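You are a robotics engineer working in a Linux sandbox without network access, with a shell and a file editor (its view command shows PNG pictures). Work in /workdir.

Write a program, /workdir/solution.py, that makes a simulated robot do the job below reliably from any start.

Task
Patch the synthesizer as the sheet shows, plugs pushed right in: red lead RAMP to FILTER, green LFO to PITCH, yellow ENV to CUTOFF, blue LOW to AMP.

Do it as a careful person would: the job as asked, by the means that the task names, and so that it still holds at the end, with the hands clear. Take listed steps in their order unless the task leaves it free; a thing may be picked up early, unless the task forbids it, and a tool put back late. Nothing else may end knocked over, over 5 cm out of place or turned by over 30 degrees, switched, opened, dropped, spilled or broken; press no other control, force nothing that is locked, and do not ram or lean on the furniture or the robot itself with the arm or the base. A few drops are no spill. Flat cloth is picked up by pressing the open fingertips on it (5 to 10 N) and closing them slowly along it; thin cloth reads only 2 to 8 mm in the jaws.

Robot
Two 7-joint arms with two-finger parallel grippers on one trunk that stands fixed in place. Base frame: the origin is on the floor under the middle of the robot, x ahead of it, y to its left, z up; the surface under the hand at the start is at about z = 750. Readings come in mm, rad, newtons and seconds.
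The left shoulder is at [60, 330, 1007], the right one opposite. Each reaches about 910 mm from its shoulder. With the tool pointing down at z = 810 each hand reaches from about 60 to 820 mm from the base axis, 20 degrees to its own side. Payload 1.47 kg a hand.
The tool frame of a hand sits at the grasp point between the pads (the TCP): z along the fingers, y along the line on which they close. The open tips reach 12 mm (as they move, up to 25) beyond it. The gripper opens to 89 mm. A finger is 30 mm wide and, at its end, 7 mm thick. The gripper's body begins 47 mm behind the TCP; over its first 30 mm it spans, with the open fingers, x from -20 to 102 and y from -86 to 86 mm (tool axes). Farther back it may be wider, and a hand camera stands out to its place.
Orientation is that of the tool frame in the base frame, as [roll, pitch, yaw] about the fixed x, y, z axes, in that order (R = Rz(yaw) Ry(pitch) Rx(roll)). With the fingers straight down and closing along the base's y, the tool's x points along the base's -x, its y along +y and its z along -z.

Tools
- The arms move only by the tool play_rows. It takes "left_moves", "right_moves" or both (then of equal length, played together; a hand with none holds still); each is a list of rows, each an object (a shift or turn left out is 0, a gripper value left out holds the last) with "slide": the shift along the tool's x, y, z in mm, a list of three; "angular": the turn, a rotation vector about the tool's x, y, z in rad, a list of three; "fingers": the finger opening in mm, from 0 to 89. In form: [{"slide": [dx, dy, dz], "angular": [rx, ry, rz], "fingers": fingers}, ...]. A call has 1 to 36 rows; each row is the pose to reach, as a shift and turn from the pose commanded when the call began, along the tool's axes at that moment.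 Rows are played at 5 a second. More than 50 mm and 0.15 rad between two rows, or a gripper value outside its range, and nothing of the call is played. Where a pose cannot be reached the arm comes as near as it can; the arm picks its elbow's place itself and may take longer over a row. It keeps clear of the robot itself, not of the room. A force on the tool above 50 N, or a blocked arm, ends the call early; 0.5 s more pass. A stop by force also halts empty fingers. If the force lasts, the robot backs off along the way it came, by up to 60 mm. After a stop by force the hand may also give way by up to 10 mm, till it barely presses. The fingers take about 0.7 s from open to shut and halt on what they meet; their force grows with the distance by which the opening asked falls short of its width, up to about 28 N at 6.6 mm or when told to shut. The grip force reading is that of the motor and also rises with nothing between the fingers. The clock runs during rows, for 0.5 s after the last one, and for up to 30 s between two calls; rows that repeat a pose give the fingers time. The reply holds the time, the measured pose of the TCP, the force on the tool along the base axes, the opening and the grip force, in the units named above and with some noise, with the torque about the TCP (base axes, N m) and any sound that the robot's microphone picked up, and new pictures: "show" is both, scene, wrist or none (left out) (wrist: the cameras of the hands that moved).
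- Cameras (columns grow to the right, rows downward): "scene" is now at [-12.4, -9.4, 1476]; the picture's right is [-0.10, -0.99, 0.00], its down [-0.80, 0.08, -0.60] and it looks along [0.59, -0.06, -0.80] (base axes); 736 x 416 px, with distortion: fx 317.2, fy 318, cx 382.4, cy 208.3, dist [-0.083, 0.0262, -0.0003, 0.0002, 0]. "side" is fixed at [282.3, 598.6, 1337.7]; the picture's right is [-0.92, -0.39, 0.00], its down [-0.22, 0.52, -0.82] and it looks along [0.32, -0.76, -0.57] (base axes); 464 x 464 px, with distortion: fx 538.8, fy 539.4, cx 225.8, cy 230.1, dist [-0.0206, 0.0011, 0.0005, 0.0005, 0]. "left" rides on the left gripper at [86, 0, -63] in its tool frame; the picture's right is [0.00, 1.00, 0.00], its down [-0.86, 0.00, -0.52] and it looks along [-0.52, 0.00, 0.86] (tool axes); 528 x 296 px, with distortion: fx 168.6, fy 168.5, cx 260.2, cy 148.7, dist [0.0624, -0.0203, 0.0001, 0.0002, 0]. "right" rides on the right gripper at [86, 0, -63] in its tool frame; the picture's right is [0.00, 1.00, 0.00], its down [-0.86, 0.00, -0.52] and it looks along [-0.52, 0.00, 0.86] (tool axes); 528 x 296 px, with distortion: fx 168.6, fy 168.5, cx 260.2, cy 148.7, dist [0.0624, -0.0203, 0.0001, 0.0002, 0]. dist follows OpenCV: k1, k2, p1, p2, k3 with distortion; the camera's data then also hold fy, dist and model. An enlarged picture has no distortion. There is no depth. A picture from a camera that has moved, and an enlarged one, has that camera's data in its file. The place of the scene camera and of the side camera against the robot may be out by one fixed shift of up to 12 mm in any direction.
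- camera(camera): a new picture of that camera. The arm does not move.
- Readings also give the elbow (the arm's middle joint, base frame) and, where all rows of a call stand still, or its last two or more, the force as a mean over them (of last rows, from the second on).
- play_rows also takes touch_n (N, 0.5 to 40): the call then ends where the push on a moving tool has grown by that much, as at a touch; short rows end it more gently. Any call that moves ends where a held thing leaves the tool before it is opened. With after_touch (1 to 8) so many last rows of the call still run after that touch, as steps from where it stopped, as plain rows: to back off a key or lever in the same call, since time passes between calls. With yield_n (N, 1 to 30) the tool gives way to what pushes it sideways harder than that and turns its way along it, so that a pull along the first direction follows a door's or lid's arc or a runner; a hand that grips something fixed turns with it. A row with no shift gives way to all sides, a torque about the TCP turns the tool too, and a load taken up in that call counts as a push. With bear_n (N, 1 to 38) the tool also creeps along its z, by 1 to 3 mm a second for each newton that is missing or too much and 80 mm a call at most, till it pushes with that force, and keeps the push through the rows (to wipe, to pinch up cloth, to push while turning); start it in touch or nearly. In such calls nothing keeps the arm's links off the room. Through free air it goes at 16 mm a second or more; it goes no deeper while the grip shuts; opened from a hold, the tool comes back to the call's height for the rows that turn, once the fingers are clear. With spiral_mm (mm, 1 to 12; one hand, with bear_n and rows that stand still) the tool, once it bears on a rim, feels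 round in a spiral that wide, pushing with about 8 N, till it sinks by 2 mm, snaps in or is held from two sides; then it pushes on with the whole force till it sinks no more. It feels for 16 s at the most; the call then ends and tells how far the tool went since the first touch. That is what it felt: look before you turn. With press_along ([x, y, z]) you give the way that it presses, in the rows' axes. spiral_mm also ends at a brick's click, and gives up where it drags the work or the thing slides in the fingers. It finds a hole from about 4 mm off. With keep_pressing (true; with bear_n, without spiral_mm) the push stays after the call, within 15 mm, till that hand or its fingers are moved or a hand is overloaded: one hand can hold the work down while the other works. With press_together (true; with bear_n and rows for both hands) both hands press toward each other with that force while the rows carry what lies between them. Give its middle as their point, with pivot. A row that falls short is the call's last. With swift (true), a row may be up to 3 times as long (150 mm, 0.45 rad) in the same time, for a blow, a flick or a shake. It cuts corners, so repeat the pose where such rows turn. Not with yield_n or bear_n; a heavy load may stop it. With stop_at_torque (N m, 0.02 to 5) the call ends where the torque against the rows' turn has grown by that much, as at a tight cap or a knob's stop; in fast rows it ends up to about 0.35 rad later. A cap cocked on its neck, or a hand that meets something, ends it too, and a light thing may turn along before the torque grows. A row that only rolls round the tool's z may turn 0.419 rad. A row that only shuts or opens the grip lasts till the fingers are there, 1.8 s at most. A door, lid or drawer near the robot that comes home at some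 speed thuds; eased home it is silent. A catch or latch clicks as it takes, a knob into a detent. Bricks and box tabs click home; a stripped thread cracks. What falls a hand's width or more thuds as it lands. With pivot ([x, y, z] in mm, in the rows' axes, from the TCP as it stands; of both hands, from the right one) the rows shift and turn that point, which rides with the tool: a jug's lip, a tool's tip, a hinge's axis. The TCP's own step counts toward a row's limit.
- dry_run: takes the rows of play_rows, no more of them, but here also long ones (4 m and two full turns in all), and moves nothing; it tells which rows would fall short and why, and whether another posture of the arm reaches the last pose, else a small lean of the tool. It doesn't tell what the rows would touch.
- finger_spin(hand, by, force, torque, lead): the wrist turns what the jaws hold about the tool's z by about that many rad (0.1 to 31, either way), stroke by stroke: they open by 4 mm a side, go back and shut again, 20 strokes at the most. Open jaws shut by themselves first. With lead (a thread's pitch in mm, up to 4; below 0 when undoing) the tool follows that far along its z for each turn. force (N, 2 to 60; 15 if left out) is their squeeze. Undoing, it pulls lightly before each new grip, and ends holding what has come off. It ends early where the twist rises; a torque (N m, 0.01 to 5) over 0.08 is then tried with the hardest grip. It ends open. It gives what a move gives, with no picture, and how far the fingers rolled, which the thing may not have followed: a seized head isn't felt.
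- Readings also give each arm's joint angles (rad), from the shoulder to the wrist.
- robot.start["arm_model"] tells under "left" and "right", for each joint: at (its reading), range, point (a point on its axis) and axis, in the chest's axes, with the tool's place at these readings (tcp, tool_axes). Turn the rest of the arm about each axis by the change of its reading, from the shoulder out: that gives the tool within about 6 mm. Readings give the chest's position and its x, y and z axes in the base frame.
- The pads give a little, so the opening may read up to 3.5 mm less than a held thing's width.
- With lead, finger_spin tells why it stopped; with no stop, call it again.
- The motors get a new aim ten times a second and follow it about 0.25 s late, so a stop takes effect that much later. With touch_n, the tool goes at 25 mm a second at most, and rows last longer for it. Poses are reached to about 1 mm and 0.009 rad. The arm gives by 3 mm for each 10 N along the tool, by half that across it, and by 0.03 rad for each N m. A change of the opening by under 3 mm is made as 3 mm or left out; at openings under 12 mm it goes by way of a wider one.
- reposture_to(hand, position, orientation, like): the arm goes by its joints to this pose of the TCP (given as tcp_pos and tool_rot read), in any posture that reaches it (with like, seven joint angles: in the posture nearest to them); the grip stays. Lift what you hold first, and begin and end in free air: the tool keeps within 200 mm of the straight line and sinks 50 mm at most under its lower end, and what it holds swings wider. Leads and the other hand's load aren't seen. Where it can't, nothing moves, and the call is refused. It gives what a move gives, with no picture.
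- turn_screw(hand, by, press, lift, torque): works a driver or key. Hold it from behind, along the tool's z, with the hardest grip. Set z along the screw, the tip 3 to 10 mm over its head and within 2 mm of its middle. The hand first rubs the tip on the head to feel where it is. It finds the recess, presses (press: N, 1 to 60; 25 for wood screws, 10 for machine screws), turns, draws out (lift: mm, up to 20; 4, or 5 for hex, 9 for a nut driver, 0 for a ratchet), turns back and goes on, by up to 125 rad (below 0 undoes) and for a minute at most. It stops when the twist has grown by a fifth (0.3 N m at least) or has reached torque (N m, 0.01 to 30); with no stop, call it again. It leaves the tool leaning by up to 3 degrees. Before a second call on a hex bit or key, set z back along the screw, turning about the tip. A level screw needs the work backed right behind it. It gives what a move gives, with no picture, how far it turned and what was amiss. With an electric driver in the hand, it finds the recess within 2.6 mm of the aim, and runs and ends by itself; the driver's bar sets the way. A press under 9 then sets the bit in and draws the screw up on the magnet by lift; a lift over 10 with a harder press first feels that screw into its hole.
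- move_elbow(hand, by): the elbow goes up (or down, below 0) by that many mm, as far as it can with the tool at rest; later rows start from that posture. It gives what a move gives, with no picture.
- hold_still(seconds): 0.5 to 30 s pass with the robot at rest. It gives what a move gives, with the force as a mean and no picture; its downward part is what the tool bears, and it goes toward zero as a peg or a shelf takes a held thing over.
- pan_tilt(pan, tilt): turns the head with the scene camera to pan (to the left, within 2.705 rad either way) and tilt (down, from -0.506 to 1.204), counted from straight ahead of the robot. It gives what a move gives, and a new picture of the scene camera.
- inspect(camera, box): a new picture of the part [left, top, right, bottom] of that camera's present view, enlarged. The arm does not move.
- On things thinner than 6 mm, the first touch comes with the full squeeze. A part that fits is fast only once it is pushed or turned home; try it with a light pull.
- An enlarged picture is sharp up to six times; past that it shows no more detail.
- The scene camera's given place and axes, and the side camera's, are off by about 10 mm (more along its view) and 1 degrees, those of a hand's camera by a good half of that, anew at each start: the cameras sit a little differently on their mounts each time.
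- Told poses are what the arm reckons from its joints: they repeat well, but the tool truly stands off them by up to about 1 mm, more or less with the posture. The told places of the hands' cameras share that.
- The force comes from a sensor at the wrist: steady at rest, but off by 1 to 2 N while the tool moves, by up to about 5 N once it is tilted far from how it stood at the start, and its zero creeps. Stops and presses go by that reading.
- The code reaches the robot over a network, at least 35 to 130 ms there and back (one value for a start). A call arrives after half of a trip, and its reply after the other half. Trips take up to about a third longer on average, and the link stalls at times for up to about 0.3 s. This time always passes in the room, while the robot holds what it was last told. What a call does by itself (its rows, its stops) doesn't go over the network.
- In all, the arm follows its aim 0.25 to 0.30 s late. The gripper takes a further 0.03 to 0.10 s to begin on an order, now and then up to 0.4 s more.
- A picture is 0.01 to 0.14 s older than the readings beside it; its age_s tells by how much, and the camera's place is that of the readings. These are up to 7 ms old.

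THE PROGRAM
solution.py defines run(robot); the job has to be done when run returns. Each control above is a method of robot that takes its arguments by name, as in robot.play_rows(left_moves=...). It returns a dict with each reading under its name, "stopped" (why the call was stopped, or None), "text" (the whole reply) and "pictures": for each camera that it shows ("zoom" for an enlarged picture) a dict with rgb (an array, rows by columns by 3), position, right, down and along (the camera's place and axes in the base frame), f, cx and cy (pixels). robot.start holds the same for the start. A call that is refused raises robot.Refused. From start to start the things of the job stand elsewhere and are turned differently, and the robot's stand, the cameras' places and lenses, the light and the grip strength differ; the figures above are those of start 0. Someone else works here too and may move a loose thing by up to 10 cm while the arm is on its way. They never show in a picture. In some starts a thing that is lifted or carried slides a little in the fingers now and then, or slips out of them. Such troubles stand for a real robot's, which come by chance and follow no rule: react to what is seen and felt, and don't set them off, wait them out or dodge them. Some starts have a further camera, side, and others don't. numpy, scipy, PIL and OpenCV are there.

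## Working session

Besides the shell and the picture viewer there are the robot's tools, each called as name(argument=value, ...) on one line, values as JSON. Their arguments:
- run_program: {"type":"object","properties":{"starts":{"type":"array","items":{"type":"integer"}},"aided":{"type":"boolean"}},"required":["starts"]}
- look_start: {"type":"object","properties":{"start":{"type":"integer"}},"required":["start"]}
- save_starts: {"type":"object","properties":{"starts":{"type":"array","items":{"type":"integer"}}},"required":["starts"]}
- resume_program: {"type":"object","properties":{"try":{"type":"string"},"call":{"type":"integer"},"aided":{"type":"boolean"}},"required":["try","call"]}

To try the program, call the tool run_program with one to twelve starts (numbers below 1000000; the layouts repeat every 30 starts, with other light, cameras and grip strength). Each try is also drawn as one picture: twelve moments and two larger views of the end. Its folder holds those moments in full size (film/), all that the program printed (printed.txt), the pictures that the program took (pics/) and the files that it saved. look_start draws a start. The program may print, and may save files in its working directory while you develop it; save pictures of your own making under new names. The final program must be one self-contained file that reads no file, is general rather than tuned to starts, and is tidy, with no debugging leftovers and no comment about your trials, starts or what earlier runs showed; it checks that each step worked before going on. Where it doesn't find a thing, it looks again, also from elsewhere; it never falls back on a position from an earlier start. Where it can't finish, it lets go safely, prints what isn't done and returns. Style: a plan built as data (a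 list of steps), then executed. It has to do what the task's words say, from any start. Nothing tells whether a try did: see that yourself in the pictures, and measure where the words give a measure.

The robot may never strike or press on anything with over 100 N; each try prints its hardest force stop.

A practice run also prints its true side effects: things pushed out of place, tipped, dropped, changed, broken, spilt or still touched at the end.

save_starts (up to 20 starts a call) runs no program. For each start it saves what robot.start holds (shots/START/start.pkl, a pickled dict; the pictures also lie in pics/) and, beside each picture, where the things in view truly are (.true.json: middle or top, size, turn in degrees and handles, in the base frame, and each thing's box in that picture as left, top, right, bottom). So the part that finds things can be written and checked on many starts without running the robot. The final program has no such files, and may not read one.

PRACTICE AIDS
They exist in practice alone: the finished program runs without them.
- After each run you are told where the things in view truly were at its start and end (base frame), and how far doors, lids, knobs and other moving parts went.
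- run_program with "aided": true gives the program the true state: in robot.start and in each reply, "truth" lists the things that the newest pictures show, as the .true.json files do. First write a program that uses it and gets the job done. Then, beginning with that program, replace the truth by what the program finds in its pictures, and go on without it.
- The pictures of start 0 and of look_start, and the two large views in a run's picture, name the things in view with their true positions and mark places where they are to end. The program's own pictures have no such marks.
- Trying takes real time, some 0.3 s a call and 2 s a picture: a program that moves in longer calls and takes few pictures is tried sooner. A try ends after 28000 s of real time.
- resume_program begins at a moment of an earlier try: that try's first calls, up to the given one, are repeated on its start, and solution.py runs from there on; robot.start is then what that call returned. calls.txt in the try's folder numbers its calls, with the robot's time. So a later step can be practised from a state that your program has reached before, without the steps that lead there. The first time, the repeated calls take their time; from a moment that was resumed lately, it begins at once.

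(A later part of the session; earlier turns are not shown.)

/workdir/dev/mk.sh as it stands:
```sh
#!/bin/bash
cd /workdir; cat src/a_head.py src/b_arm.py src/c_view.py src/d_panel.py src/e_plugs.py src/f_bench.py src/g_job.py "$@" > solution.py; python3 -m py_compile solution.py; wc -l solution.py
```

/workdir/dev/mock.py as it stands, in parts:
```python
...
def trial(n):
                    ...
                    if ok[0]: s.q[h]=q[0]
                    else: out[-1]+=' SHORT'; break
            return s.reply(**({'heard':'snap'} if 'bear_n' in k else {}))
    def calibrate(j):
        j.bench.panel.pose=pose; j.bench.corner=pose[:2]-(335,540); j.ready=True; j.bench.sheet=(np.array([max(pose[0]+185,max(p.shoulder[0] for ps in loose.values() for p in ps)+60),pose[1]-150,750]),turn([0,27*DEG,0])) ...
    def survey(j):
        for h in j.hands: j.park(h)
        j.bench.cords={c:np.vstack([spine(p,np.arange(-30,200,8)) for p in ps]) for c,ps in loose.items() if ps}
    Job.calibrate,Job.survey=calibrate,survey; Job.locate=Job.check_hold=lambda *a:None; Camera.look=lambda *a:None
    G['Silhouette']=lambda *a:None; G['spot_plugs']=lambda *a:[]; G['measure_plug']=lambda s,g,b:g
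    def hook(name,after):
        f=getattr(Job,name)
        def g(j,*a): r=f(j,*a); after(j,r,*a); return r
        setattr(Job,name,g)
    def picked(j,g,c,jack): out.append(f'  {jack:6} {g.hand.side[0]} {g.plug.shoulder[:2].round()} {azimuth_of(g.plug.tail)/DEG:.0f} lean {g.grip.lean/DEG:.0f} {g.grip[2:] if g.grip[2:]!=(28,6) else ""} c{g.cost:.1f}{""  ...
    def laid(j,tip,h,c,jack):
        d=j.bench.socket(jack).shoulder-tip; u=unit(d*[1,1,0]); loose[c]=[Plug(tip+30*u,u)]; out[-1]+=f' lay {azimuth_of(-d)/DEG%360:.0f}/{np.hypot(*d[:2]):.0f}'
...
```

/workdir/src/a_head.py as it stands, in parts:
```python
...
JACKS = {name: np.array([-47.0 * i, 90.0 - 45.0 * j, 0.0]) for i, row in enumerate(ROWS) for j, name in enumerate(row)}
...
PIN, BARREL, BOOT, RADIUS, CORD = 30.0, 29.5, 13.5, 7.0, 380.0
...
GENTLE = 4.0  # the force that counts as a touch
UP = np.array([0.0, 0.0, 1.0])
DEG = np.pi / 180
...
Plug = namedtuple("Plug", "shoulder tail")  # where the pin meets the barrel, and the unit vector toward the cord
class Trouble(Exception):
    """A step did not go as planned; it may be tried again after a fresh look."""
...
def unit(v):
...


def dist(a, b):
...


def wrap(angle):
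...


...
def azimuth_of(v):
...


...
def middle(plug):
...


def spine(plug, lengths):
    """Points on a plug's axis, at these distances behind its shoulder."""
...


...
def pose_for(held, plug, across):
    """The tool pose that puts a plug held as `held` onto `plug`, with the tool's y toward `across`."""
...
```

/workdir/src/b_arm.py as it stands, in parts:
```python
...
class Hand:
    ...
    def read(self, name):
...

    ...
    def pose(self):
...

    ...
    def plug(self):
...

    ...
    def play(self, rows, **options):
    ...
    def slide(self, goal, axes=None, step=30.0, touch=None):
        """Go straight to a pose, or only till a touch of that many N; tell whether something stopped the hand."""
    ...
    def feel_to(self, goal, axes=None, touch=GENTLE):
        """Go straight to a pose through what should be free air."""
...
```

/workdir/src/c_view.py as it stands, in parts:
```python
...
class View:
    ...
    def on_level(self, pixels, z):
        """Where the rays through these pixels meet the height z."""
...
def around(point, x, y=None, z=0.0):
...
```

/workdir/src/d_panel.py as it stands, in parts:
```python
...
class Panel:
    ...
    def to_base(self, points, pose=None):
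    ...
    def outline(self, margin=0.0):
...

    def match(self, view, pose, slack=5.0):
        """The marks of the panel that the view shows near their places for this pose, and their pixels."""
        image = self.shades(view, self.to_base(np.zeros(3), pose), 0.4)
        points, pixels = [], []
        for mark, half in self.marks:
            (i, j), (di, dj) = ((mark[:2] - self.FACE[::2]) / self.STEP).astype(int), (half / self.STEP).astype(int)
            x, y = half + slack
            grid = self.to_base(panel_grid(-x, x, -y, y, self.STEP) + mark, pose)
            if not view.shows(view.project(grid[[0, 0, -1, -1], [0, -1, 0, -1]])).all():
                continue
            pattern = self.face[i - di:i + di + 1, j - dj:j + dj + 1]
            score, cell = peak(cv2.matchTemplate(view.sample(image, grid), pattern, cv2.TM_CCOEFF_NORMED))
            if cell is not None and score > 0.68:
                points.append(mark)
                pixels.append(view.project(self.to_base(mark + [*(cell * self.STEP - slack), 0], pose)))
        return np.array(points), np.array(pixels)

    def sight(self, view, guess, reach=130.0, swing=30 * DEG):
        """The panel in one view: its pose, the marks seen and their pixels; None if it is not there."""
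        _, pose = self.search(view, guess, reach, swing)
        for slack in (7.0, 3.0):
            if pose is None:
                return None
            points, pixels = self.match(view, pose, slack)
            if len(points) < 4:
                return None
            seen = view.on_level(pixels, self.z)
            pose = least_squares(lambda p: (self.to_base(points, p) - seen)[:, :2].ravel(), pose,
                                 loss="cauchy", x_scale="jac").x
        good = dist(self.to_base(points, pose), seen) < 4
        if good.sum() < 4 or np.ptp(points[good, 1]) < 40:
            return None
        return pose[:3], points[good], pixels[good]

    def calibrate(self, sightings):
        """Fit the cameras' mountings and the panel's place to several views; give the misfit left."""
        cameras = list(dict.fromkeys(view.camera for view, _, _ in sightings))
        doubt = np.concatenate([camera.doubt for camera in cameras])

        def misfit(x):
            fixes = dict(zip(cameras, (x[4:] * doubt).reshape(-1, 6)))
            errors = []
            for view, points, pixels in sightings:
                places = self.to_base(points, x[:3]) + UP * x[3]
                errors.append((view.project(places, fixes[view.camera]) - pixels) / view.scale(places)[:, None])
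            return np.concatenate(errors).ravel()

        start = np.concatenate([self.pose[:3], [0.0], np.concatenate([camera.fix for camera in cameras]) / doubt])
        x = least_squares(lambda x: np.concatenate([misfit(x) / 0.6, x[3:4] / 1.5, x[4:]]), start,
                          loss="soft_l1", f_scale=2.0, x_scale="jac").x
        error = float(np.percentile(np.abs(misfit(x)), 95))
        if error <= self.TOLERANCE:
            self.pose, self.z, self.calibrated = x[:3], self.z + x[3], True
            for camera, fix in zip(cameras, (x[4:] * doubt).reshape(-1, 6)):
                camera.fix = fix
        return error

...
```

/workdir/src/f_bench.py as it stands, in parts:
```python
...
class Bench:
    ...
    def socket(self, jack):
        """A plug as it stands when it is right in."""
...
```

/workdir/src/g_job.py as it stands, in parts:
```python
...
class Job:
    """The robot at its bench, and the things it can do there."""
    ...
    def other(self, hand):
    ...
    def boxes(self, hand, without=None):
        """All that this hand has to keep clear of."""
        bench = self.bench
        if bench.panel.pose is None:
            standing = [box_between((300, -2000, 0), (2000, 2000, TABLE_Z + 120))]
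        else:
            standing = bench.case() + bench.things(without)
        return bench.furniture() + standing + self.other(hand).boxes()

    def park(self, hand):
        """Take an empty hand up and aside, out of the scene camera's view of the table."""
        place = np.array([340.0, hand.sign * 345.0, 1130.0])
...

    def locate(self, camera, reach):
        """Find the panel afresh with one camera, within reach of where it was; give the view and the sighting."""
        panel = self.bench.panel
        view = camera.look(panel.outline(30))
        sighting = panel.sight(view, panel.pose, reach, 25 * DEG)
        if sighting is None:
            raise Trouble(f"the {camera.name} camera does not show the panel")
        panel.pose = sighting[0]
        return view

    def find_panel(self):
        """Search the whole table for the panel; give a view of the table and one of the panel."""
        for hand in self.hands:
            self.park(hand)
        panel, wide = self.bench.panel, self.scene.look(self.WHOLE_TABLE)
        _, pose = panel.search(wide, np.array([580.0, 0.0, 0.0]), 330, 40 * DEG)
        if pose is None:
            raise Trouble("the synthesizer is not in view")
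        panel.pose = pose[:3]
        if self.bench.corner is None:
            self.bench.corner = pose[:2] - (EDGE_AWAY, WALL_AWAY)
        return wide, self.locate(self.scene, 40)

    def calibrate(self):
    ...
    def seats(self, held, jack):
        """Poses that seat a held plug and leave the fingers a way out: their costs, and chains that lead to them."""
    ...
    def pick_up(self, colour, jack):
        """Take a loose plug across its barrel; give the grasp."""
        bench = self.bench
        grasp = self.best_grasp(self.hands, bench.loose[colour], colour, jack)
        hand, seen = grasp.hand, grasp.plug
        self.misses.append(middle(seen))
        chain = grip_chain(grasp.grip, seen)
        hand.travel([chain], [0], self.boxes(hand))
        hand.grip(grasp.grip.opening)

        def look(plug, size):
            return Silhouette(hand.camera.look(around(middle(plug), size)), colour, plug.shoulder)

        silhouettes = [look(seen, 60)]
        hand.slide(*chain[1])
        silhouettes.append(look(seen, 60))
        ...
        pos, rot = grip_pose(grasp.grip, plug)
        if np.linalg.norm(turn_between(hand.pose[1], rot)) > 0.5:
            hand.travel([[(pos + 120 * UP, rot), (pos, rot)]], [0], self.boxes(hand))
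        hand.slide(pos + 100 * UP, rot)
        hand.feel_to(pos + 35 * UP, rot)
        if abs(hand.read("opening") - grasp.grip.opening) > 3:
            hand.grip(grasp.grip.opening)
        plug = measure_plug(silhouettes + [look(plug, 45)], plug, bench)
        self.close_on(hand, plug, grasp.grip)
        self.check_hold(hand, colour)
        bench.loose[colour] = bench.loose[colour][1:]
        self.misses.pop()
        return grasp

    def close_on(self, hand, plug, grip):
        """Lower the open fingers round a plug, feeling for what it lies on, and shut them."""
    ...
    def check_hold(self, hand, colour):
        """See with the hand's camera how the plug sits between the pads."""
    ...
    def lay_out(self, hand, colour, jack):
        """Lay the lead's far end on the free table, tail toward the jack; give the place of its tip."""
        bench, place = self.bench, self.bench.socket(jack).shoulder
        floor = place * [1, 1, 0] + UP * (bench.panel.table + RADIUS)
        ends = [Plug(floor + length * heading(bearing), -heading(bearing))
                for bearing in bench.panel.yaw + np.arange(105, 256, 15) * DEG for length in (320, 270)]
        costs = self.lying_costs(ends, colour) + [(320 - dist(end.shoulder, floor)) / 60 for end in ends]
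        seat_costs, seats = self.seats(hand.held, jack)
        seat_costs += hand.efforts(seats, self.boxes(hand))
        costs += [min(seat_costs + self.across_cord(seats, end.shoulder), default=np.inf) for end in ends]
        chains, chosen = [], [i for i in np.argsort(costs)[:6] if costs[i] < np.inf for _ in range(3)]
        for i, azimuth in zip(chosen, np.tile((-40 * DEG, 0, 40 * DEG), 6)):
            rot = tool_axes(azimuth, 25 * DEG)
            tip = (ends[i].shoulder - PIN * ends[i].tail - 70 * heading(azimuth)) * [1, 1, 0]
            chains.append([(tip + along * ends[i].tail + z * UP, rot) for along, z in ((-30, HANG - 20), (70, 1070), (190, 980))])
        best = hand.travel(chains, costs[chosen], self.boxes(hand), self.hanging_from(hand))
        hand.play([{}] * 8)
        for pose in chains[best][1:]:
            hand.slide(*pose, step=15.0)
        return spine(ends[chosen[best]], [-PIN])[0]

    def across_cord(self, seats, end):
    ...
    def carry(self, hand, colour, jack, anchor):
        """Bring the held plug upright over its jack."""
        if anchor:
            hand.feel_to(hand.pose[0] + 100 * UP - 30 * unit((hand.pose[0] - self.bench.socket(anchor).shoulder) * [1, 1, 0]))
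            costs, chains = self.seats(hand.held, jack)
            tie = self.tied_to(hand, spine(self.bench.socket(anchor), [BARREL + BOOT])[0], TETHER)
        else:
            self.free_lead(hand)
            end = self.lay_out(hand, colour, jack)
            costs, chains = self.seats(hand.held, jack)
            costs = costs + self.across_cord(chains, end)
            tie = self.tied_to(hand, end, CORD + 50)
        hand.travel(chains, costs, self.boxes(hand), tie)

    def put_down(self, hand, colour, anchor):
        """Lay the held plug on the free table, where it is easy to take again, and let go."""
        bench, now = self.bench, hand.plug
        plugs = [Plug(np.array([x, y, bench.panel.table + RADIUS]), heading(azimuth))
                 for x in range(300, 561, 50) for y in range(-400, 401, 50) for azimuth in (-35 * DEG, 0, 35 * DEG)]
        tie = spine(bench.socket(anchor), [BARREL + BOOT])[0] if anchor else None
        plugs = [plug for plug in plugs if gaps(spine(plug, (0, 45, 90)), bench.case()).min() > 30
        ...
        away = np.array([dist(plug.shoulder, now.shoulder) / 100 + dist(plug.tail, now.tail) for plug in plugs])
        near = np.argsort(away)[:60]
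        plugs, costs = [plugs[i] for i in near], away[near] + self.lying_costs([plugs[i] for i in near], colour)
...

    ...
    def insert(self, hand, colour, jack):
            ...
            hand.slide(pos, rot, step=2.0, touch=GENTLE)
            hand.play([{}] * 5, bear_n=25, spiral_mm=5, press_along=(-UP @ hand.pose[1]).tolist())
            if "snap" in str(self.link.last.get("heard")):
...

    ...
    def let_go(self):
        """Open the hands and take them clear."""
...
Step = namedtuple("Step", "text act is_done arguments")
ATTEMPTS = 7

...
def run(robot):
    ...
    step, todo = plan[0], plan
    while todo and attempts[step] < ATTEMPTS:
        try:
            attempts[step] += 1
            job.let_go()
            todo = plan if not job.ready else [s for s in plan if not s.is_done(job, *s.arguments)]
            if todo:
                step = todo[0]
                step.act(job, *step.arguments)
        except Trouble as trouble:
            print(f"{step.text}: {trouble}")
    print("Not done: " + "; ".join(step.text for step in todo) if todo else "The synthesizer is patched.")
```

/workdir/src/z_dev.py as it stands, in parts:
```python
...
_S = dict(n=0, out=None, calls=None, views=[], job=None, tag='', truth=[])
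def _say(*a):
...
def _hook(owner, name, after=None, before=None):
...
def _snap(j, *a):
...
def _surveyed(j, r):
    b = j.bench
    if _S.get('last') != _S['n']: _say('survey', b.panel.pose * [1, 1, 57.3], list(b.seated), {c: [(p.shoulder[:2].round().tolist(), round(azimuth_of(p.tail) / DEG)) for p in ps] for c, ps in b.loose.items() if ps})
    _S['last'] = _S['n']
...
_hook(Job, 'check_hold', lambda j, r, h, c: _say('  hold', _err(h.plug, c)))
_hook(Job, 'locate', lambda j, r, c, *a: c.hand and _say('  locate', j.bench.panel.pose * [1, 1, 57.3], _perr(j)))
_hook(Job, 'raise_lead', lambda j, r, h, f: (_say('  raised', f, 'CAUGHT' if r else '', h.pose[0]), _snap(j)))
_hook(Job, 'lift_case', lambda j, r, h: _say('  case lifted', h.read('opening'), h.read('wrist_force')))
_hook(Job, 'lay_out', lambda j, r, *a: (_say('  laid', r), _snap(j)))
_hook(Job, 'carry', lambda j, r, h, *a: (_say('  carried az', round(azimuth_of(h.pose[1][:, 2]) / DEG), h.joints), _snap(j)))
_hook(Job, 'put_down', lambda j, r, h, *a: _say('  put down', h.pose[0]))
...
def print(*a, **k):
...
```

View /workdir/tmp/m.png

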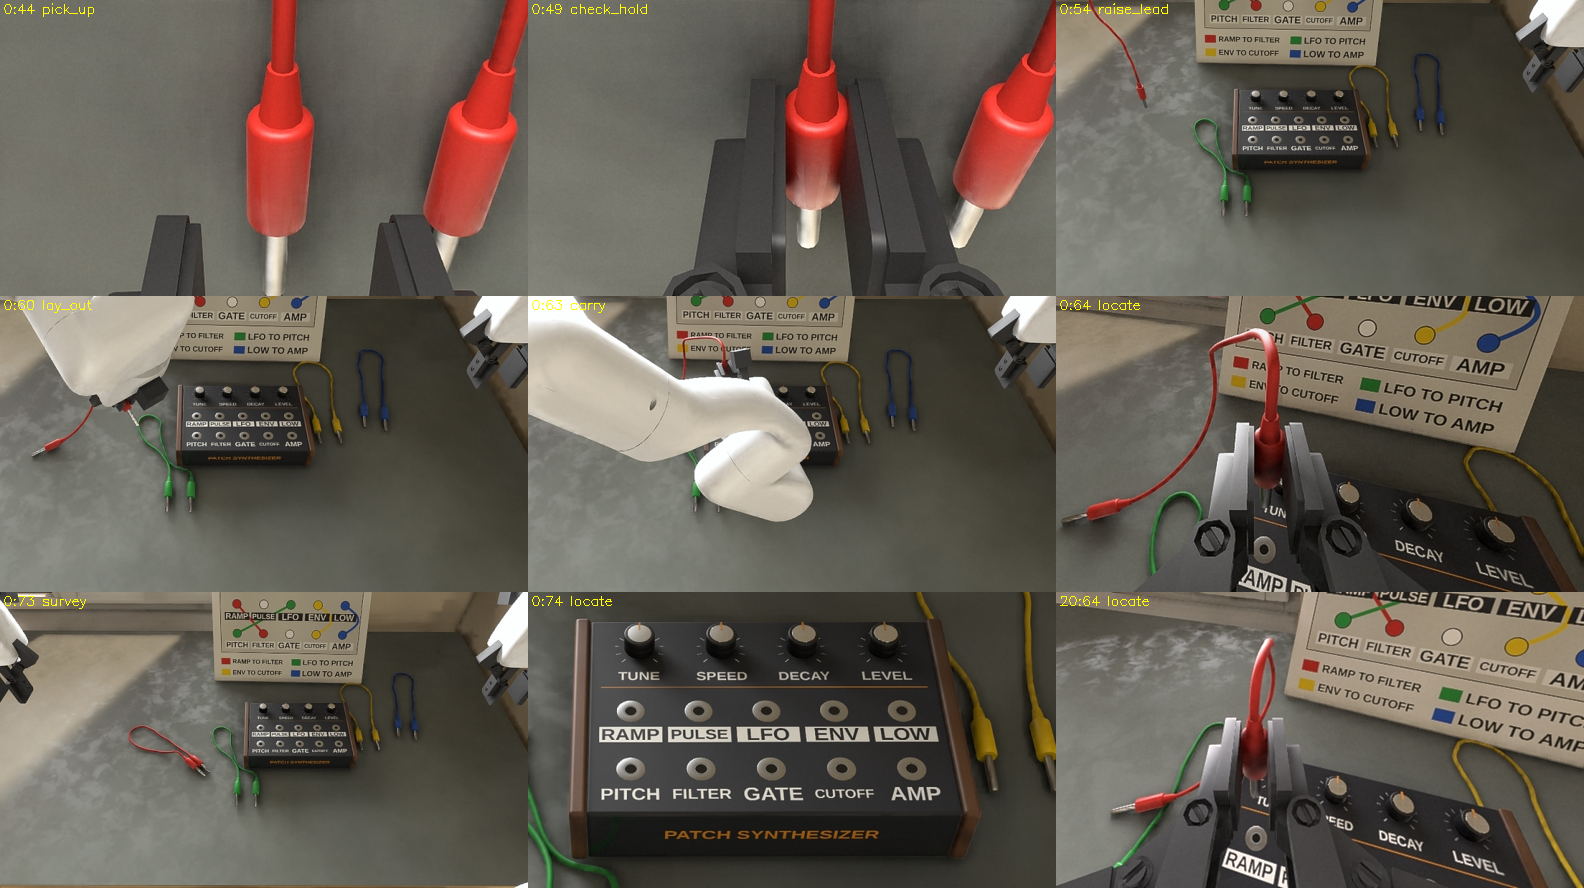

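```bash
cd /workdir; python3 - <<'E'
p='src/d_panel.py'; s=open(p).read()
s=s.replace('''    def match(self, view, pose, slack=5.0):
        """The marks of the panel that the view shows near their places for this pose, and their pixels."""''','''    def match(self, view, pose, marks, slack):
        """Those of the marks that the view shows near their places for this pose, and their pixels."""''')
s=s.replace("for mark, half in self.marks:","for mark, half in marks:").replace("self.match(view, pose, slack)","self.match(view, pose, self.marks, slack)")
s=s.replace('''    def calibrate(self, sightings):''','''    def see_jack(self, view, jack):
        """Where a near view shows a jack; None if there is none about where it should be."""
        _, pixels = self.match(view, self.pose, [(JACKS[jack], np.array([10.0, 10.0]))], 6.0)
        return view.on_level(pixels[0], self.z) if len(pixels) else None

    def calibrate(self, sightings):''')
open(p,'w').write(s)

p='src/g_job.py'; s=open(p).read()
a=s.index("    def locate(self"); b=s.index("    def find_panel")
s=s[:a]+s[b:]
s=s.replace('''        return wide, self.locate(self.scene, 40)
''','''        close = self.scene.look(panel.outline(30))
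        sighting = panel.sight(close, panel.pose, 40, 10 * DEG)
        if sighting is None:
            raise Trouble("the synthesizer's jacks are not in view")
        panel.pose = sighting[0]
        return wide, close
''')
s=s.replace('''        self.misses.append(middle(seen))
''','').replace('''        self.close_on(hand, plug, grasp.grip)
''','''        self.misses.append(middle(seen))
        self.close_on(hand, plug, grasp.grip)
''')
a=s.index("        bench = self.bench\n        for _ in range(3):"); b=s.index('            hand.play([{}] * 5, bear_n')
s=s[:a]+'''        bench = self.bench
        for _ in range(3):
            self.check_hold(hand, colour)
            place = bench.socket(jack).shoulder
            seen = bench.panel.see_jack(hand.camera.look(around(place, 45)), jack)
            pos, rot = pose_for(hand.held, Plug(place if seen is None else seen, UP), hand.pose[1][:, 1])
            hand.feel_to(pos + (PIN + 12) * UP, rot)
            hand.slide(pos, rot, step=2.0, touch=GENTLE)
'''+s[b:]
s=s.replace('''            hand.feel_to(hand.pose[0] + 100 * UP - 30 * unit((hand.pose[0] - self.bench.socket(anchor).shoulder) * [1, 1, 0]))
            costs, chains = self.seats(hand.held, jack)
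''','''            lay = azimuth_of(hand.plug.tail)
            hand.feel_to(hand.pose[0] + 100 * UP - 30 * unit((hand.pose[0] - self.bench.socket(anchor).shoulder) * [1, 1, 0]))
            costs, chains = self.seats(hand.held, jack)
            costs = costs + [abs(wrap(azimuth_of(rot[:, 2]) - lay)) for _, (_, rot) in chains]
''')
s=s.replace('''        return spine(ends[chosen[best]], [-PIN])[0]
''','''        bench.loose[colour] = [ends[chosen[best]]]
        return spine(ends[chosen[best]], [-PIN])[0]
''')
s=s.replace('''        near = np.argsort(away)[:60]''','''        for other in bench.loose[colour]:
            away += [max(150 - dist(plug.shoulder, other.shoulder), 0) / 40 for plug in plugs]
        near = np.argsort(away)[:60]''')
s=s.replace('''    while todo and attempts[step] < ATTEMPTS:
        try:
            attempts[step] += 1
            job.let_go()
            todo = plan if not job.ready else [s for s in plan if not s.is_done(job, *s.arguments)]
            if todo:
                step = todo[0]
                step.act(job, *step.arguments)
        except Trouble as trouble:
            print(f"{step.text}: {trouble}")
''','''    while todo and attempts[step] <= ATTEMPTS:
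        try:
            job.let_go()
            todo = plan if not job.ready else [s for s in plan if not s.is_done(job, *s.arguments)]
            step = todo[0] if todo else step
            if todo and attempts[step] < ATTEMPTS:
                step.act(job, *step.arguments)
        except Trouble as trouble:
            print(f"{step.text}: {trouble}")
        attempts[step] += 1
''').replace("ATTEMPTS = 7","ATTEMPTS = 4")
open(p,'w').write(s)

p='src/z_dev.py'; s=open(p).read()
a=s.index("_hook(Job, 'locate'"); b=s.index("_hook(Job, 'raise_lead'")
s=s[:a]+"_hook(Panel, 'see_jack', lambda p, r, v, jack: _say('  jack', None if r is None else r - p.to_base(JACKS[jack])))\n"+s[b:]
s=s.replace("""(_say('  raised', f, 'CAUGHT' if r else '', h.pose[0]), _snap(j))""","""_say('  raised', f, 'CAUGHT' if r else '', h.pose[0])""").replace("""(_say('  laid', r), _snap(j))""","_say('  laid', r)")
s=s.replace("h.joints), _snap(j)))","h.joints), h.camera.look()))")
s=s.replace("""    if _S.get('last') != _S['n']: _say('survey', b.panel.pose * [1, 1, 57.3], list(b.seated), {c: [(p.shoulder[:2].round().tolist(), round(azimuth_of(p.tail) / DEG)) for p in ps] for c, ps in b.loose.items() if ps})""",
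"""    if _S.get('last') != _S['n']: _say('survey', b.panel.pose * [1, 1, 57.3], len(b.seated), ' '.join(f'{c[0]}{p.shoulder[0]:.0f},{p.shoulder[1]:.0f},{azimuth_of(p.tail)/DEG:.0f}' for c, ps in b.loose.items() for p in ps))""")
open(p,'w').write(s)
p='dev/mock.py'; s=open(p).read()
s=s.replace("Job.locate=Job.check_hold","Panel.see_jack=Job.check_hold")
open(p,'w').write(s)
E
python3 dev/mock.py 0 | head -12; dev/mk.sh src/z_dev.py
```

```text
== 0 [525. -92.   0.] ~2.4 ~2.8 ~0.9
  RAMP   l [496. 170.] 4 lean 9  c0.0 ~0.7 lay 105/350 ~1.4 az 15 ~2.4 ~1.0
  FILTER l [442. 307.] -75 lean 15  c0.2 ~2.3 az -75 ~2.5 ~0.8
  LFO    l [373.  50.] -1 lean 9  c0.3 ~0.4 lay 105/350 ~1.4 az 22 ~2.1 ~2.1
  PITCH  r [442. 217.] -75 lean 9  c0.0 ~1.1 ~0.3 az -45 ~2.7 ~1.1
  ENV    r [ 524. -291.] 0 lean 15  c0.8 ~0.9 ~0.6 lay 105/350 ~2.4 az 75 ~2.3 ~0.9
  CUTOFF l [442. 172.] -75 lean 9  c0.0 ~0.7 ~2.5 az -7 ~2.9 ~1.0
  LOW    r [ 556. -395.] -11 lean 9  c0.0 ~1.1 lay 195/300 ~3.8 az 97 ~2.5 ~1.6 ~0.9
  AMP    l [ 264. -252.] 15 lean -25  c11.2 RELOC ~0.3 ~1.8 ~1.3
  AMP    l [ 300. -150.] 35 lean 15  c0.4 ~0.8 ~1.1 az 7 ~2.8
  !! The synthesizer is patched. 11s
1468 solution.py
```

run_program(starts=[0,20,11], aided=true)

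```text
start 0: the program ran to its end; ended at 894 s after 445 calls; force stops 0; side effects: none; picture: runs/013_start0/film.png
truly, at the start (base frame, mm): red patch lead middle [630.0, 198.0, 753.0]; red plug middle [500.0, 211.0, 757.0], turned 94.0 degrees; red plug middle [502.0, 170.0, 757.0], turned 94.0 degrees; green patch lead middle [491.0, 71.0, 753.0]; green plug middle [379.0, 50.0, 757.0], turned 89.0 degrees; green plug middle [378.0, 8.0, 757.0], turned 89.0 degrees; yellow patch lead middle [658.0, -267.0, 753.0]; yellow plug middle [530.0, -249.0, 757.0], turned 90.0 degrees; yellow plug middle [530.0, -291.0, 757.0], turned 90.0 degrees; blue patch lead middle [694.0, -401.0, 753.0]; blue plug middle [571.0, -355.0, 757.0], turned 78.0 degrees; blue plug middle [562.0, -396.0, 757.0], turned 79.0 degrees; synthesizer level knob middle [581.0, -176.0, 814.0], turned to 135.0 degrees (shut 0.0, open 270.0); synthesizer decay knob middle [581.0, -120.0, 814.0], turned to 135.0 degrees (shut 0.0, open 270.0); synthesizer tune knob middle [580.0, -8.0, 814.0], turned to 135.0 degrees (shut 0.0, open 270.0); patch synthesizer middle [525.0, -92.0, 779.0], turned -90.0 degrees
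truly, at the end (base frame, mm): red patch lead middle [525.0, -81.0, 830.0]; red plug middle [524.0, -2.0, 813.0], turned 108.0 degrees; red plug middle [476.0, -47.0, 813.0], turned 108.0 degrees; green patch lead middle [459.0, -65.0, 849.0]; green plug middle [525.0, -92.0, 814.0], turned 162.0 degrees; green plug middle [476.0, -2.0, 813.0], turned 4.0 degrees; yellow patch lead middle [496.0, -70.0, 860.0]; yellow plug middle [477.0, -137.0, 813.0], turned 60.0 degrees; yellow plug middle [525.0, -137.0, 813.0], turned 168.0 degrees; blue patch lead middle [541.0, -197.0, 832.0]; blue plug middle [477.0, -182.0, 813.0], turned 40.0 degrees; blue plug middle [525.0, -182.0, 813.0], turned -170.0 degrees; synthesizer level knob middle [581.0, -176.0, 814.0], turned to 135.0 degrees (shut 0.0, open 270.0)
truly, parts that move: synthesizer level knob turns from 0 (shut) to 270 (open) degrees: 135 at the start, 135 to 135 on the way, 135 at the end; synthesizer decay knob turns from 0 (shut) to 270 (open) degrees: 135 at the start, 134.3 to 135 on the way, 134.3 at the end; synthesizer tune knob turns from 0 (shut) to 270 (open) degrees: 135 at the start, 135 to 135 on the way, 135 at the end; synthesizer speed knob turns from 0 (shut) to 270 (open) degrees: 135 at the start, 135 to 135 on the way, 135 at the end
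push a green plug into LFO: the green plug did not snap into LFO
push a green plug into LFO: the green plug did not snap into LFO
The synthesizer is patched.

start 20: the program ran to its end; ended at 605 s after 318 calls; force stops 0; side effects: none; picture: runs/013_start20/film.png
truly, at the start (base frame, mm): red patch lead middle [707.0, 194.0, 753.0]; red plug middle [605.0, 278.0, 757.0], turned 60.0 degrees; red plug middle [584.0, 242.0, 757.0], turned 60.0 degrees; green patch lead middle [596.0, 143.0, 753.0]; green plug middle [468.0, 173.0, 757.0], turned 86.0 degrees; green plug middle [465.0, 131.0, 757.0], turned 86.0 degrees; yellow patch lead middle [664.0, -216.0, 753.0]; yellow plug middle [536.0, -197.0, 757.0], turned 90.0 degrees; yellow plug middle [536.0, -239.0, 757.0], turned 90.0 degrees; blue patch lead middle [502.0, -273.0, 753.0]; blue plug middle [391.0, -204.0, 757.0], turned 67.0 degrees; blue plug middle [374.0, -242.0, 757.0], turned 67.0 degrees; synthesizer level knob middle [587.0, -126.0, 814.0], turned to 135.0 degrees (shut 0.0, open 270.0); synthesizer decay knob middle [587.0, -70.0, 814.0], turned to 135.0 degrees (shut 0.0, open 270.0); synthesizer tune knob middle [589.0, 42.0, 814.0], turned to 135.0 degrees (shut 0.0, open 270.0); patch synthesizer middle [532.0, -41.0, 779.0], turned -91.0 degrees
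truly, at the end (base frame, mm): red patch lead middle [503.0, -36.0, 843.0]; red plug middle [533.0, 49.0, 813.0], turned 108.0 degrees; red plug middle [484.0, 4.0, 813.0], turned 111.0 degrees; green patch lead middle [560.0, 27.0, 900.0]; green plug middle [532.0, -41.0, 813.0], turned 114.0 degrees; green plug middle [485.0, 49.0, 813.0], turned 134.0 degrees; yellow patch lead middle [545.0, -31.0, 885.0]; yellow plug middle [531.0, -86.0, 813.0], turned 161.0 degrees; yellow plug middle [483.0, -86.0, 813.0], turned -132.0 degrees; blue patch lead middle [527.0, -65.0, 892.0]; blue plug middle [483.0, -131.0, 812.0], turned 69.0 degrees; blue plug middle [531.0, -131.0, 813.0], turned -162.0 degrees
truly, parts that move: synthesizer level knob turns from 0 (shut) to 270 (open) degrees: 135 at the start, 135 to 135 on the way, 135 at the end; synthesizer decay knob turns from 0 (shut) to 270 (open) degrees: 135 at the start, 135 to 135 on the way, 135 at the end; synthesizer tune knob turns from 0 (shut) to 270 (open) degrees: 135 at the start, 135 to 135 on the way, 135 at the end; synthesizer speed knob turns from 0 (shut) to 270 (open) degrees: 135 at the start, 135 to 135 on the way, 135 at the end
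The synthesizer is patched.

start 11: the program ran to its end; ended at 582 s after 303 calls; force stops 0; side effects: none; picture: runs/013_start11/film.png
truly, at the start (base frame, mm): red patch lead middle [712.0, 278.0, 753.0]; red plug middle [582.0, 259.0, 757.0], turned 107.0 degrees; red plug middle [595.0, 219.0, 757.0], turned 107.0 degrees; green patch lead middle [799.0, 139.0, 753.0]; green plug middle [671.0, 171.0, 757.0], turned 85.0 degrees; green plug middle [668.0, 129.0, 757.0], turned 85.0 degrees; yellow patch lead middle [685.0, -209.0, 754.0]; yellow plug middle [555.0, -191.0, 757.0], turned 92.0 degrees; yellow plug middle [554.0, -221.0, 757.0], turned 88.0 degrees; blue patch lead middle [705.0, -251.0, 754.0]; blue plug middle [577.0, -280.0, 757.0], turned 108.0 degrees; blue plug middle [593.0, -319.0, 757.0], turned 113.0 degrees; synthesizer tune knob middle [687.0, 46.0, 814.0], turned to 135.0 degrees (shut 0.0, open 270.0); synthesizer level knob middle [678.0, -122.0, 814.0], turned to 135.0 degrees (shut 0.0, open 270.0); synthesizer speed knob middle [684.0, -10.0, 814.0], turned to 135.0 degrees (shut 0.0, open 270.0); patch synthesizer middle [626.0, -35.0, 779.0], turned -93.0 degrees
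truly, at the end (base frame, mm): red patch lead middle [656.0, 0.0, 899.0]; red plug middle [580.0, 15.0, 813.0], turned -50.0 degrees; red plug middle [631.0, 56.0, 813.0], turned 97.0 degrees; green patch lead middle [585.0, -24.0, 861.0]; green plug middle [624.0, -34.0, 813.0], turned 104.0 degrees; green plug middle [583.0, 60.0, 813.0], turned 16.0 degrees; yellow patch lead middle [628.0, -14.0, 893.0]; yellow plug middle [573.0, -75.0, 813.0], turned 72.0 degrees; yellow plug middle [620.0, -79.0, 813.0], turned 154.0 degrees; blue patch lead middle [572.0, -13.0, 852.0]; blue plug middle [617.0, -124.0, 813.0], turned -115.0 degrees; blue plug middle [437.0, 5.0, 758.0], turned -92.0 degrees
truly, parts that move: synthesizer tune knob turns from 0 (shut) to 270 (open) degrees: 135 at the start, 135 to 135 on the way, 135 at the end; synthesizer level knob turns from 0 (shut) to 270 (open) degrees: 135 at the start, 135 to 135 on the way, 135 at the end; synthesizer speed knob turns from 0 (shut) to 270 (open) degrees: 135 at the start, 135 to 135 on the way, 135 at the end; synthesizer decay knob turns from 0 (shut) to 270 (open) degrees: 135 at the start, 135 to 135 on the way, 135 at the end
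push a red plug into RAMP: no red plug is in view and in reach
push a red plug into RAMP: no red plug is in view and in reach
push a red plug into RAMP: no red plug is in view and in reach
Not done: push a red plug into RAMP; push a blue plug into AMP
```

```bash
cd /workdir; grep -v "cal \|hold " runs/013_start0/out.txt | sed 's/err along.across.z/e/; s/ stopped.*//; s/row 5 (.* hand)://; s/the commanded pose is now the measured one//; s/it sank and bears again, or is held from two sides;/SANK/; s/{.bear_n.: 25}//; s/insert play_rows//' | cut -c1-215; python3 tmp/v.py 4 0.75 013_0:survey && echo ok
```

```text
[33 57] calibrated [524.9 -91.3   0.5] 805.7 [array([ 5.2, -0.5,  1.6,  0.3,  0.3, -0.3]), array([-6.8, -1.9, 12.5, -1. ,  0. ,  0.1]), array([ 1.9,  1.5, -1.8, -0.1,  0.8, -0.1])]
[35 57] survey [525.1 -91.5   0.5] 0 r494,210,3 r499,169,3 g371,9,-2 g372,50,-2 y523,-289,6 y521,-247,5 b566,-353,-10 b559,-394,-10
[35 57] ==  red RAMP FILTER
[35 57]   grasp left lean 9 (0.0, 28, 6.0) cost 0.0  [494.4 210.4 757.8] [10.   0.6 -0.4] e [ 0.8 -0.3  0.6] yaw -1 slope 0/-2
[41 67]   grasp left lean 9 (0.0, 28, 6.0) cost 0.0  [491.9 210.9 756.7] [10.   0.7  0.1] e [-1.6  0.5 -0.2] yaw -0 slope 0/0
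[48 80]   shut 13.9 28.2 e [-1.3  0.6 -0.3] yaw -0 slope 0/0 dz [-0.   0.1  0.6]
[53 100]   raised 4.0  [ 486.   220.7 1207.3]
[58 111]   laid [430.8 335.8 756.7]
[60 114]   carried az 15 [ 0.6  0.4  0.5  2.2 -1.8  1.5  2.5]
[63 114]   jack [ 0.1 -0.4  0. ]
[66 126]   *  125.5  l [503.7, -8.7, 827.6] F[0.2, 0.6, 1.0] op 13.9 27.7 q[ 0.7  0.7  0.4  2.1 -1.9  1.6  2.7]  snap  SANK the commanded pose is now th [[-1.4, -0.9, -20.3]]
[69 135]   inserted
[74 141] survey [525.1 -91.5   0.5] 1 r529,159,-65 g372,9,-2 g372,50,-2 y524,-289,7 y521,-247,5 b566,-353,-9 b558,-394,-9
[74 141] ==  red FILTER RAMP
[74 141]   grasp right lean 9 (0.0, 28, 6.0) cost 4.3  [529.2 159.1 756.8] [ 4.3 -9.   0.6] e [ 1.2 -1.7  0.1] yaw 1 slope 0/3
[80 149]   grasp right lean 9 (0.0, 28, 6.0) cost 2.9  [530.5 161.3 756.7] [ 4.8 -8.8  0. ] e [-0.3  0.8 -0.3] yaw 5 slope 0/0
[87 162]   shut 13.9 27.7 e [-0.2  0.8 -0.4] yaw 5 slope 0/0 dz [0.5 0.3 0.7]
[92 171]   carried az -67 [ 1.2  0.8 -0.1  1.4 -0.9  1.9  2.4]
[95 171]   jack [-1.   0.5  0. ]
[98 182]   *  182.4  r [468.8, -27.1, 827.8] F[0.2, -0.8, 1.1] op 13.9 27.8 q[ 1.2  1.1 -0.1  1.3 -0.9  1.9  2.5]  snap  SANK the commanded pose is now t [[-0.1, 0.7, -18.9]]
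[101 192]   inserted
[107 199] survey [525.1 -91.5   0.5] 2 g372,8,-2 g372,50,-2 y524,-289,7 y520,-248,7 b566,-353,-10 b558,-394,-9
[107 199] ==  green LFO PITCH
[107 199]   grasp left lean 21 (0.0, 28, 6.0) cost 0.8  [372.   49.8 759.4] [ 9.8 -0.3  2.1] e [-0.6 -0.4  3.7] yaw -1 slope 0/12
[113 206]   grasp left lean 9 (0.0, 28, 6.0) cost 0.3  [371.2  49.9 756.7] [10.  -0.1  0. ] e [-1.3 -0.2 -0.3] yaw 0 slope 0/0
[120 218]   shut 13.9 28.1 e [-1.1 -0.1 -0.5] yaw 0 slope 0/0 dz [0.  0.2 1.1]
[125 239]   raised 4.0  [ 370.    71.6 1207. ]
[130 250]   laid [431.6 245.8 756.7]
[132 253]   carried az 23 [ 0.9  0.7  0.4  1.7 -1.6  1.6  2.3]
[135 253]   jack [ 0.1 -0.8  0. ]
[138 264]   *  264.4  l [504.8, -101.4, 831.6] F[0.5, 0.7, 0.8] op 13.9 27.8 q[ 1.   0.9  0.3  1.6 -1.7  1.7  2.5]    SANK the commanded pose is now th [[-1.4, -0.8, -16.4]]
[141 267]   jack None
[144 281]   *  280.7  l [504.4, -100.9, 829.1] F[0.5, 0.7, 1.3] op 13.9 28.0 q[ 1.   1.   0.2  1.6 -1.7  1.7  2.5]    SANK the commanded pose is now th [[-2.4, -1.0, -18.3]]
[147 284]   jack None
[150 295]   *  294.7  l [504.4, -101.2, 830.5] F[1.1, 0.6, 0.6] op 13.9 27.8 q[ 1.   0.9  0.2  1.6 -1.6  1.6  2.5]    SANK the commanded pose is now th [[-2.1, -1.6, -27.2]]
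[157 310]   put down [ 319.3 -136.5  780.2]
[157 310] !! push a green plug into LFO: the green plug did not snap into LFO
[162 321] survey [525.1 -91.5   0.5] 2 g306,-147,28 g555,75,170 y523,-289,5 y521,-247,5 b566,-353,-10 b559,-394,-10
[162 321] ==  green LFO PITCH
[162 321]   grasp left lean 9 (0.0, 28, 6.0) cost 0.3  [ 305.7 -146.9  757.3] [8.8 4.7 0.5] e [ 3.2 -1.3  0.7] yaw 2 slope 0/3
[168 329]   grasp left lean 9 (0.0, 28, 6.0) cost 0.3  [ 301.3 -147.5  756.7] [9.  4.4 0. ] e [-1.1 -0.2 -0.3] yaw 0 slope 0/0
[175 341]   shut 13.9 28.1 e [-0.8 -0.2 -0.5] yaw 0 slope 0/0 dz [ 0.4 -0.7  1.2]
[180 362]   raised 4.0  [ 308.9 -111.6 1207.9]
[185 373]   laid [347.6 210.1 756.7]
[187 376]   carried az 23 [ 1.1  0.6  0.   1.7 -1.5  1.5  2.3]
[190 376]   jack None
[193 386]   *  386.2  l [504.9, -101.3, 831.4] F[-0.1, 0.3, 1.5] op 13.9 27.6 q[ 1.2  0.9 -0.   1.6 -1.5  1.5  2.5]    SANK the commanded pose is now th [[-0.8, -1.1, -15.6]]
[196 389]   jack None
[199 400]   *  400.0  l [505.3, -101.0, 831.7] F[0.5, 0.4, 1.6] op 13.9 28.7 q[ 1.2  0.9 -0.   1.6 -1.5  1.5  2.5]    SANK the commanded pose is now th [[-0.7, -1.2, -15.8]]
[202 403]   jack None
[205 414]   *  414.1  l [505.7, -101.8, 830.3] F[0.6, 0.7, 0.7] op 13.9 28.3 q[ 1.2  0.9 -0.   1.6 -1.5  1.5  2.5]    SANK the commanded pose is now th [[-1.0, -2.2, -16.7]]
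[212 430]   put down [319.9 -86.  779.2]
[212 430] !! push a green plug into LFO: the green plug did not snap into LFO
[217 441] survey [525.1 -91.5   0.5] 2 g304,-97,22 g522,164,-175 y522,-288,4 y520,-247,6 b566,-353,-10 b559,-394,-10
[217 441] ==  green LFO PITCH
[217 441]   grasp left lean 9 (0.0, 28, 6.0) cost 0.3  [304.4 -96.5 757.3] [9.2 3.7 1. ] e [ 2.2 -0.9  0.9] yaw 2 slope 0/5
[223 448]   grasp left lean 9 (0.0, 28, 6.0) cost 0.3  [300.8 -97.4 756.7] [9.4 3.4 0.2] e [-1.4 -0.8 -0.1] yaw -0 slope 0/1
[230 461]   shut 13.5 27.8 e [-1.3 -0.7 -0.3] yaw -0 slope 0/0 dz [ 0.3 -0.7  0.9]
[235 482]   raised 4.0  [ 307.5  -64.2 1208.1]
[240 493]   laid [347.6 210.1 756.7]
[242 496]   carried az 23 [ 0.9  0.7  0.4  1.7 -1.6  1.6  2.3]
[245 496]   jack [-0.6 -0.5  0. ]
[248 506]   *  506.5  l [505.1, -101.1, 830.1] F[0.5, 0.1, 0.6] op 13.5 28.3 q[ 0.9  0.9  0.3  1.6 -1.7  1.7  2.5]    SANK the commanded pose is now th [[-0.9, -0.9, -17.4]]
[251 510]   jack [-0.5 -0.8  0. ]
[254 521]   *  520.8  l [504.9, -101.1, 829.5] F[0.3, 0.9, 2.0] op 13.5 28.4 q[ 1.   0.9  0.3  1.6 -1.7  1.7  2.5]    SANK the commanded pose is now th [[-1.7, -1.1, -18.1]]
[257 524]   jack [-0.4 -0.7  0. ]
[260 536]   *  535.6  l [504.9, -101.3, 828.7] F[1.2, 1.6, 2.0] op 13.5 28.2 q[ 1.   0.9  0.2  1.6 -1.6  1.7  2.5]  snap  SANK the commanded pose is now th [[-1.9, -1.1, -19.0]]
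[263 545]   inserted
[268 551] survey [525.1 -91.5   0.5] 3 g483,187,-131 y521,-247,5 y524,-289,4 b566,-353,-9 b559,-394,-11
[268 551] ==  green PITCH LFO
[268 551]   grasp left lean 15 (0.0, 28, 6.0) cost 0.6  [482.6 187.4 762. ] [-6.5 -7.4 -1.7] e [ 2.2 -0.3  3.9] yaw 1 slope 0/-10
[274 559]   grasp left lean 9 (0.0, 28, 6.0) cost 0.3  [485.9 189.1 756.6] [-6.7 -7.4  0. ] e [-1.3  0.9 -0.4] yaw -0 slope 0/0
[281 571]   shut 13.9 28.1 e [-0.8  0.9 -0.4] yaw -0 slope 0/0 dz [ 0.3 -0.2  1. ]
[286 581]   carried az -105 [ 0.   0.4  0.2  2.   1.4  1.5 -2.5]
[289 581]   jack [-1.4 -0.8  0. ]
[292 592]   *  592.4  l [483.0, 18.6, 828.8] F[0.2, 0.0, -0.2] op 13.9 28.6 q[ 0.   0.7  0.2  1.9  1.3  1.5 -2.6]  snap  SANK the commanded pose is now th [[1.4, 1.7, -20.0]]
[295 602]   inserted
[300 608] survey [525.1 -91.5   0.5] 4 y522,-288,3 y520,-247,5 b566,-352,-10 b559,-394,-11
[300 608] ==  yellow ENV CUTOFF
[300 608]   grasp right lean 15 (0.0, 28, 6.0) cost 0.7  [ 522.5 -287.8  759.5] [9.8 0.4 2.1] e [-1.2  3.4  3.8] yaw 3 slope 0/12
[306 615]   grasp right lean 15 (0.0, 28, 6.0) cost 0.8  [ 524.  -290.3  756.7] [10.  0.  0.] e [ 0.5  0.8 -0.2] yaw 0 slope 0/0
[313 628]   shut 13.9 28.5 e [ 0.6  0.7 -0.3] yaw 0 slope 0/0 dz [-0.   0.1  0.6]
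[318 649]   raised 4.0  [ 521.2 -292.4 1207.6]
[324 662]   laid [432.  200.8 756.7]
[326 666]   carried az 75 [-0.1  0.1  0.   2.4  1.5  1.3 -2.5]
[329 666]   jack [0.6 0.1 0. ]
[332 678]   *  677.6  r [520.1, -158.8, 830.8] F[0.5, 0.2, -0.5] op 13.9 27.6 q[-0.2  0.5  0.   2.3  1.6  1.4 -2.8]  snap  SANK the commanded pose is now t [[-0.3, -1.7, -22.0]]
[335 687]   inserted
[340 693] survey [525.1 -91.5   0.5] 5 y384,155,-78 b567,-352,-11 b559,-394,-10
[340 693] ==  yellow CUTOFF ENV
[340 693]   grasp left lean 9 (0.0, 28, 6.0) cost 0.2  [383.5 155.3 756.4] [ 2.1 -9.8  0. ] e [ 1.9 -1.5 -0.6] yaw 2 slope 0/0
[346 700]   grasp left lean 15 (0.0, 28, 6.0) cost 0.3  [384.9 157.4 756.7] [ 1.6 -9.9  0. ] e [ 0.1 -0.  -0.3] yaw -1 slope 0/0
[353 712]   shut 13.9 27.4 e [ 0.2 -0.1 -0.5] yaw -0 slope 0/0 dz [0.3 0.1 1. ]
[355 717] REFUSED reposture_to was refused: it found no way there; nothing moved
[358 724]   carried az -29 [ 0.4  0.2  0.6  2.3 -2.4  0.8  2.6]
[361 724]   jack [-0.8 -1.3  0. ]
[364 735]   *  735.2  l [458.2, -126.7, 829.5] F[0.5, 1.1, 0.6] op 13.9 27.9 q[ 0.5  0.6  0.5  2.3 -2.7  1.3  2.8]  snap  SANK the commanded pose is now th [[-0.6, 0.8, -22.0]]
[367 745]   inserted
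[372 751] survey [525.1 -91.5   0.5] 6 b566,-352,-10 b560,-394,-10
[372 751] ==  blue LOW AMP
[372 751]   grasp right lean 9 (0.0, 28, 6.0) cost 0.1  [ 559.5 -394.2  757. ] [ 9.8 -1.8  0.3] e [3.7 1.4 0.2] yaw 1 slope 0/2
[378 758]   grasp right lean 9 (0.0, 28, 6.0) cost 0.0  [ 555.6 -394.   756.6] [ 9.8 -1.9  0. ] e [-0.1  0.8 -0.4] yaw -0 slope 0/0
[385 771]   shut 13.9 27.8 e [ 0.   0.7 -0.4] yaw -0 slope 0/0 dz [-0.1 -0.3  0.8]
[390 792]   raised 4.0  [ 551.7 -395.1 1208. ]
[395 803]   laid [ 236.8 -261.6  756.7]
[395 803] REFUSED reposture_to was refused: it found no way there; nothing moved
[398 810]   carried az 98 [-0.4  0.5  0.2  1.9  1.1  1.6 -2.5]
[401 810]   jack None
[404 821]   *  821.1  r [528.9, -203.7, 829.1] F[-0.3, 0.4, 1.1] op 13.9 28.1 q[-0.4  0.8  0.2  1.8  1.1  1.6 -2.6]  snap  SANK the commanded pose is now t [[0.1, -1.4, -19.7]]
[407 831]   inserted
[412 837] survey [525.1 -91.5   0.5] 7 b328,-205,-3
[412 837] ==  blue AMP LOW
[412 837]   grasp right lean 21 (0.0, 28, 6.0) cost 1.6  [ 328.2 -205.3  758. ] [ 9.9 -0.5  1.6] e [-1.5 -0.5  2.1] yaw -177 slope 0/9
[418 844]   grasp right lean 15 (0.0, 28, 6.0) cost 0.9  [ 326.7 -205.1  756.7] [10.  -0.9  0. ] e [-0.2 -0.4 -0.3] yaw -179 slope 0/0
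[425 856]   shut 13.9 27.3 e [-0.2 -0.3 -0.3] yaw -179 slope 0/0 dz [-0.  -0.1  0.6]
[429 866]   carried az 91 [-0.2  0.2 -0.1  2.3  1.2  1.5 -2.5]
[432 866]   jack [0.  0.1 0. ]
[435 877]   *  877.2  r [478.1, -204.9, 831.0] F[-1.8, 0.7, 2.0] op 13.9 28.5 q[-0.2  0.6 -0.1  2.1  1.2  1.6 -2.8]  snap  SANK the commanded pose is now t [[-0.2, -1.4, -21.8]]
[438 887]   inserted
[443 893] survey [525.1 -91.5   0.5] 8 
[443 893] !! The synthesizer is patched.
ok
```

```bash
cd /workdir; python3 tmp/v.py 3 1 013_0:107,133,135,141,162,188,245,268,300,372,412,443 && echo ok
```

```text
ok
```

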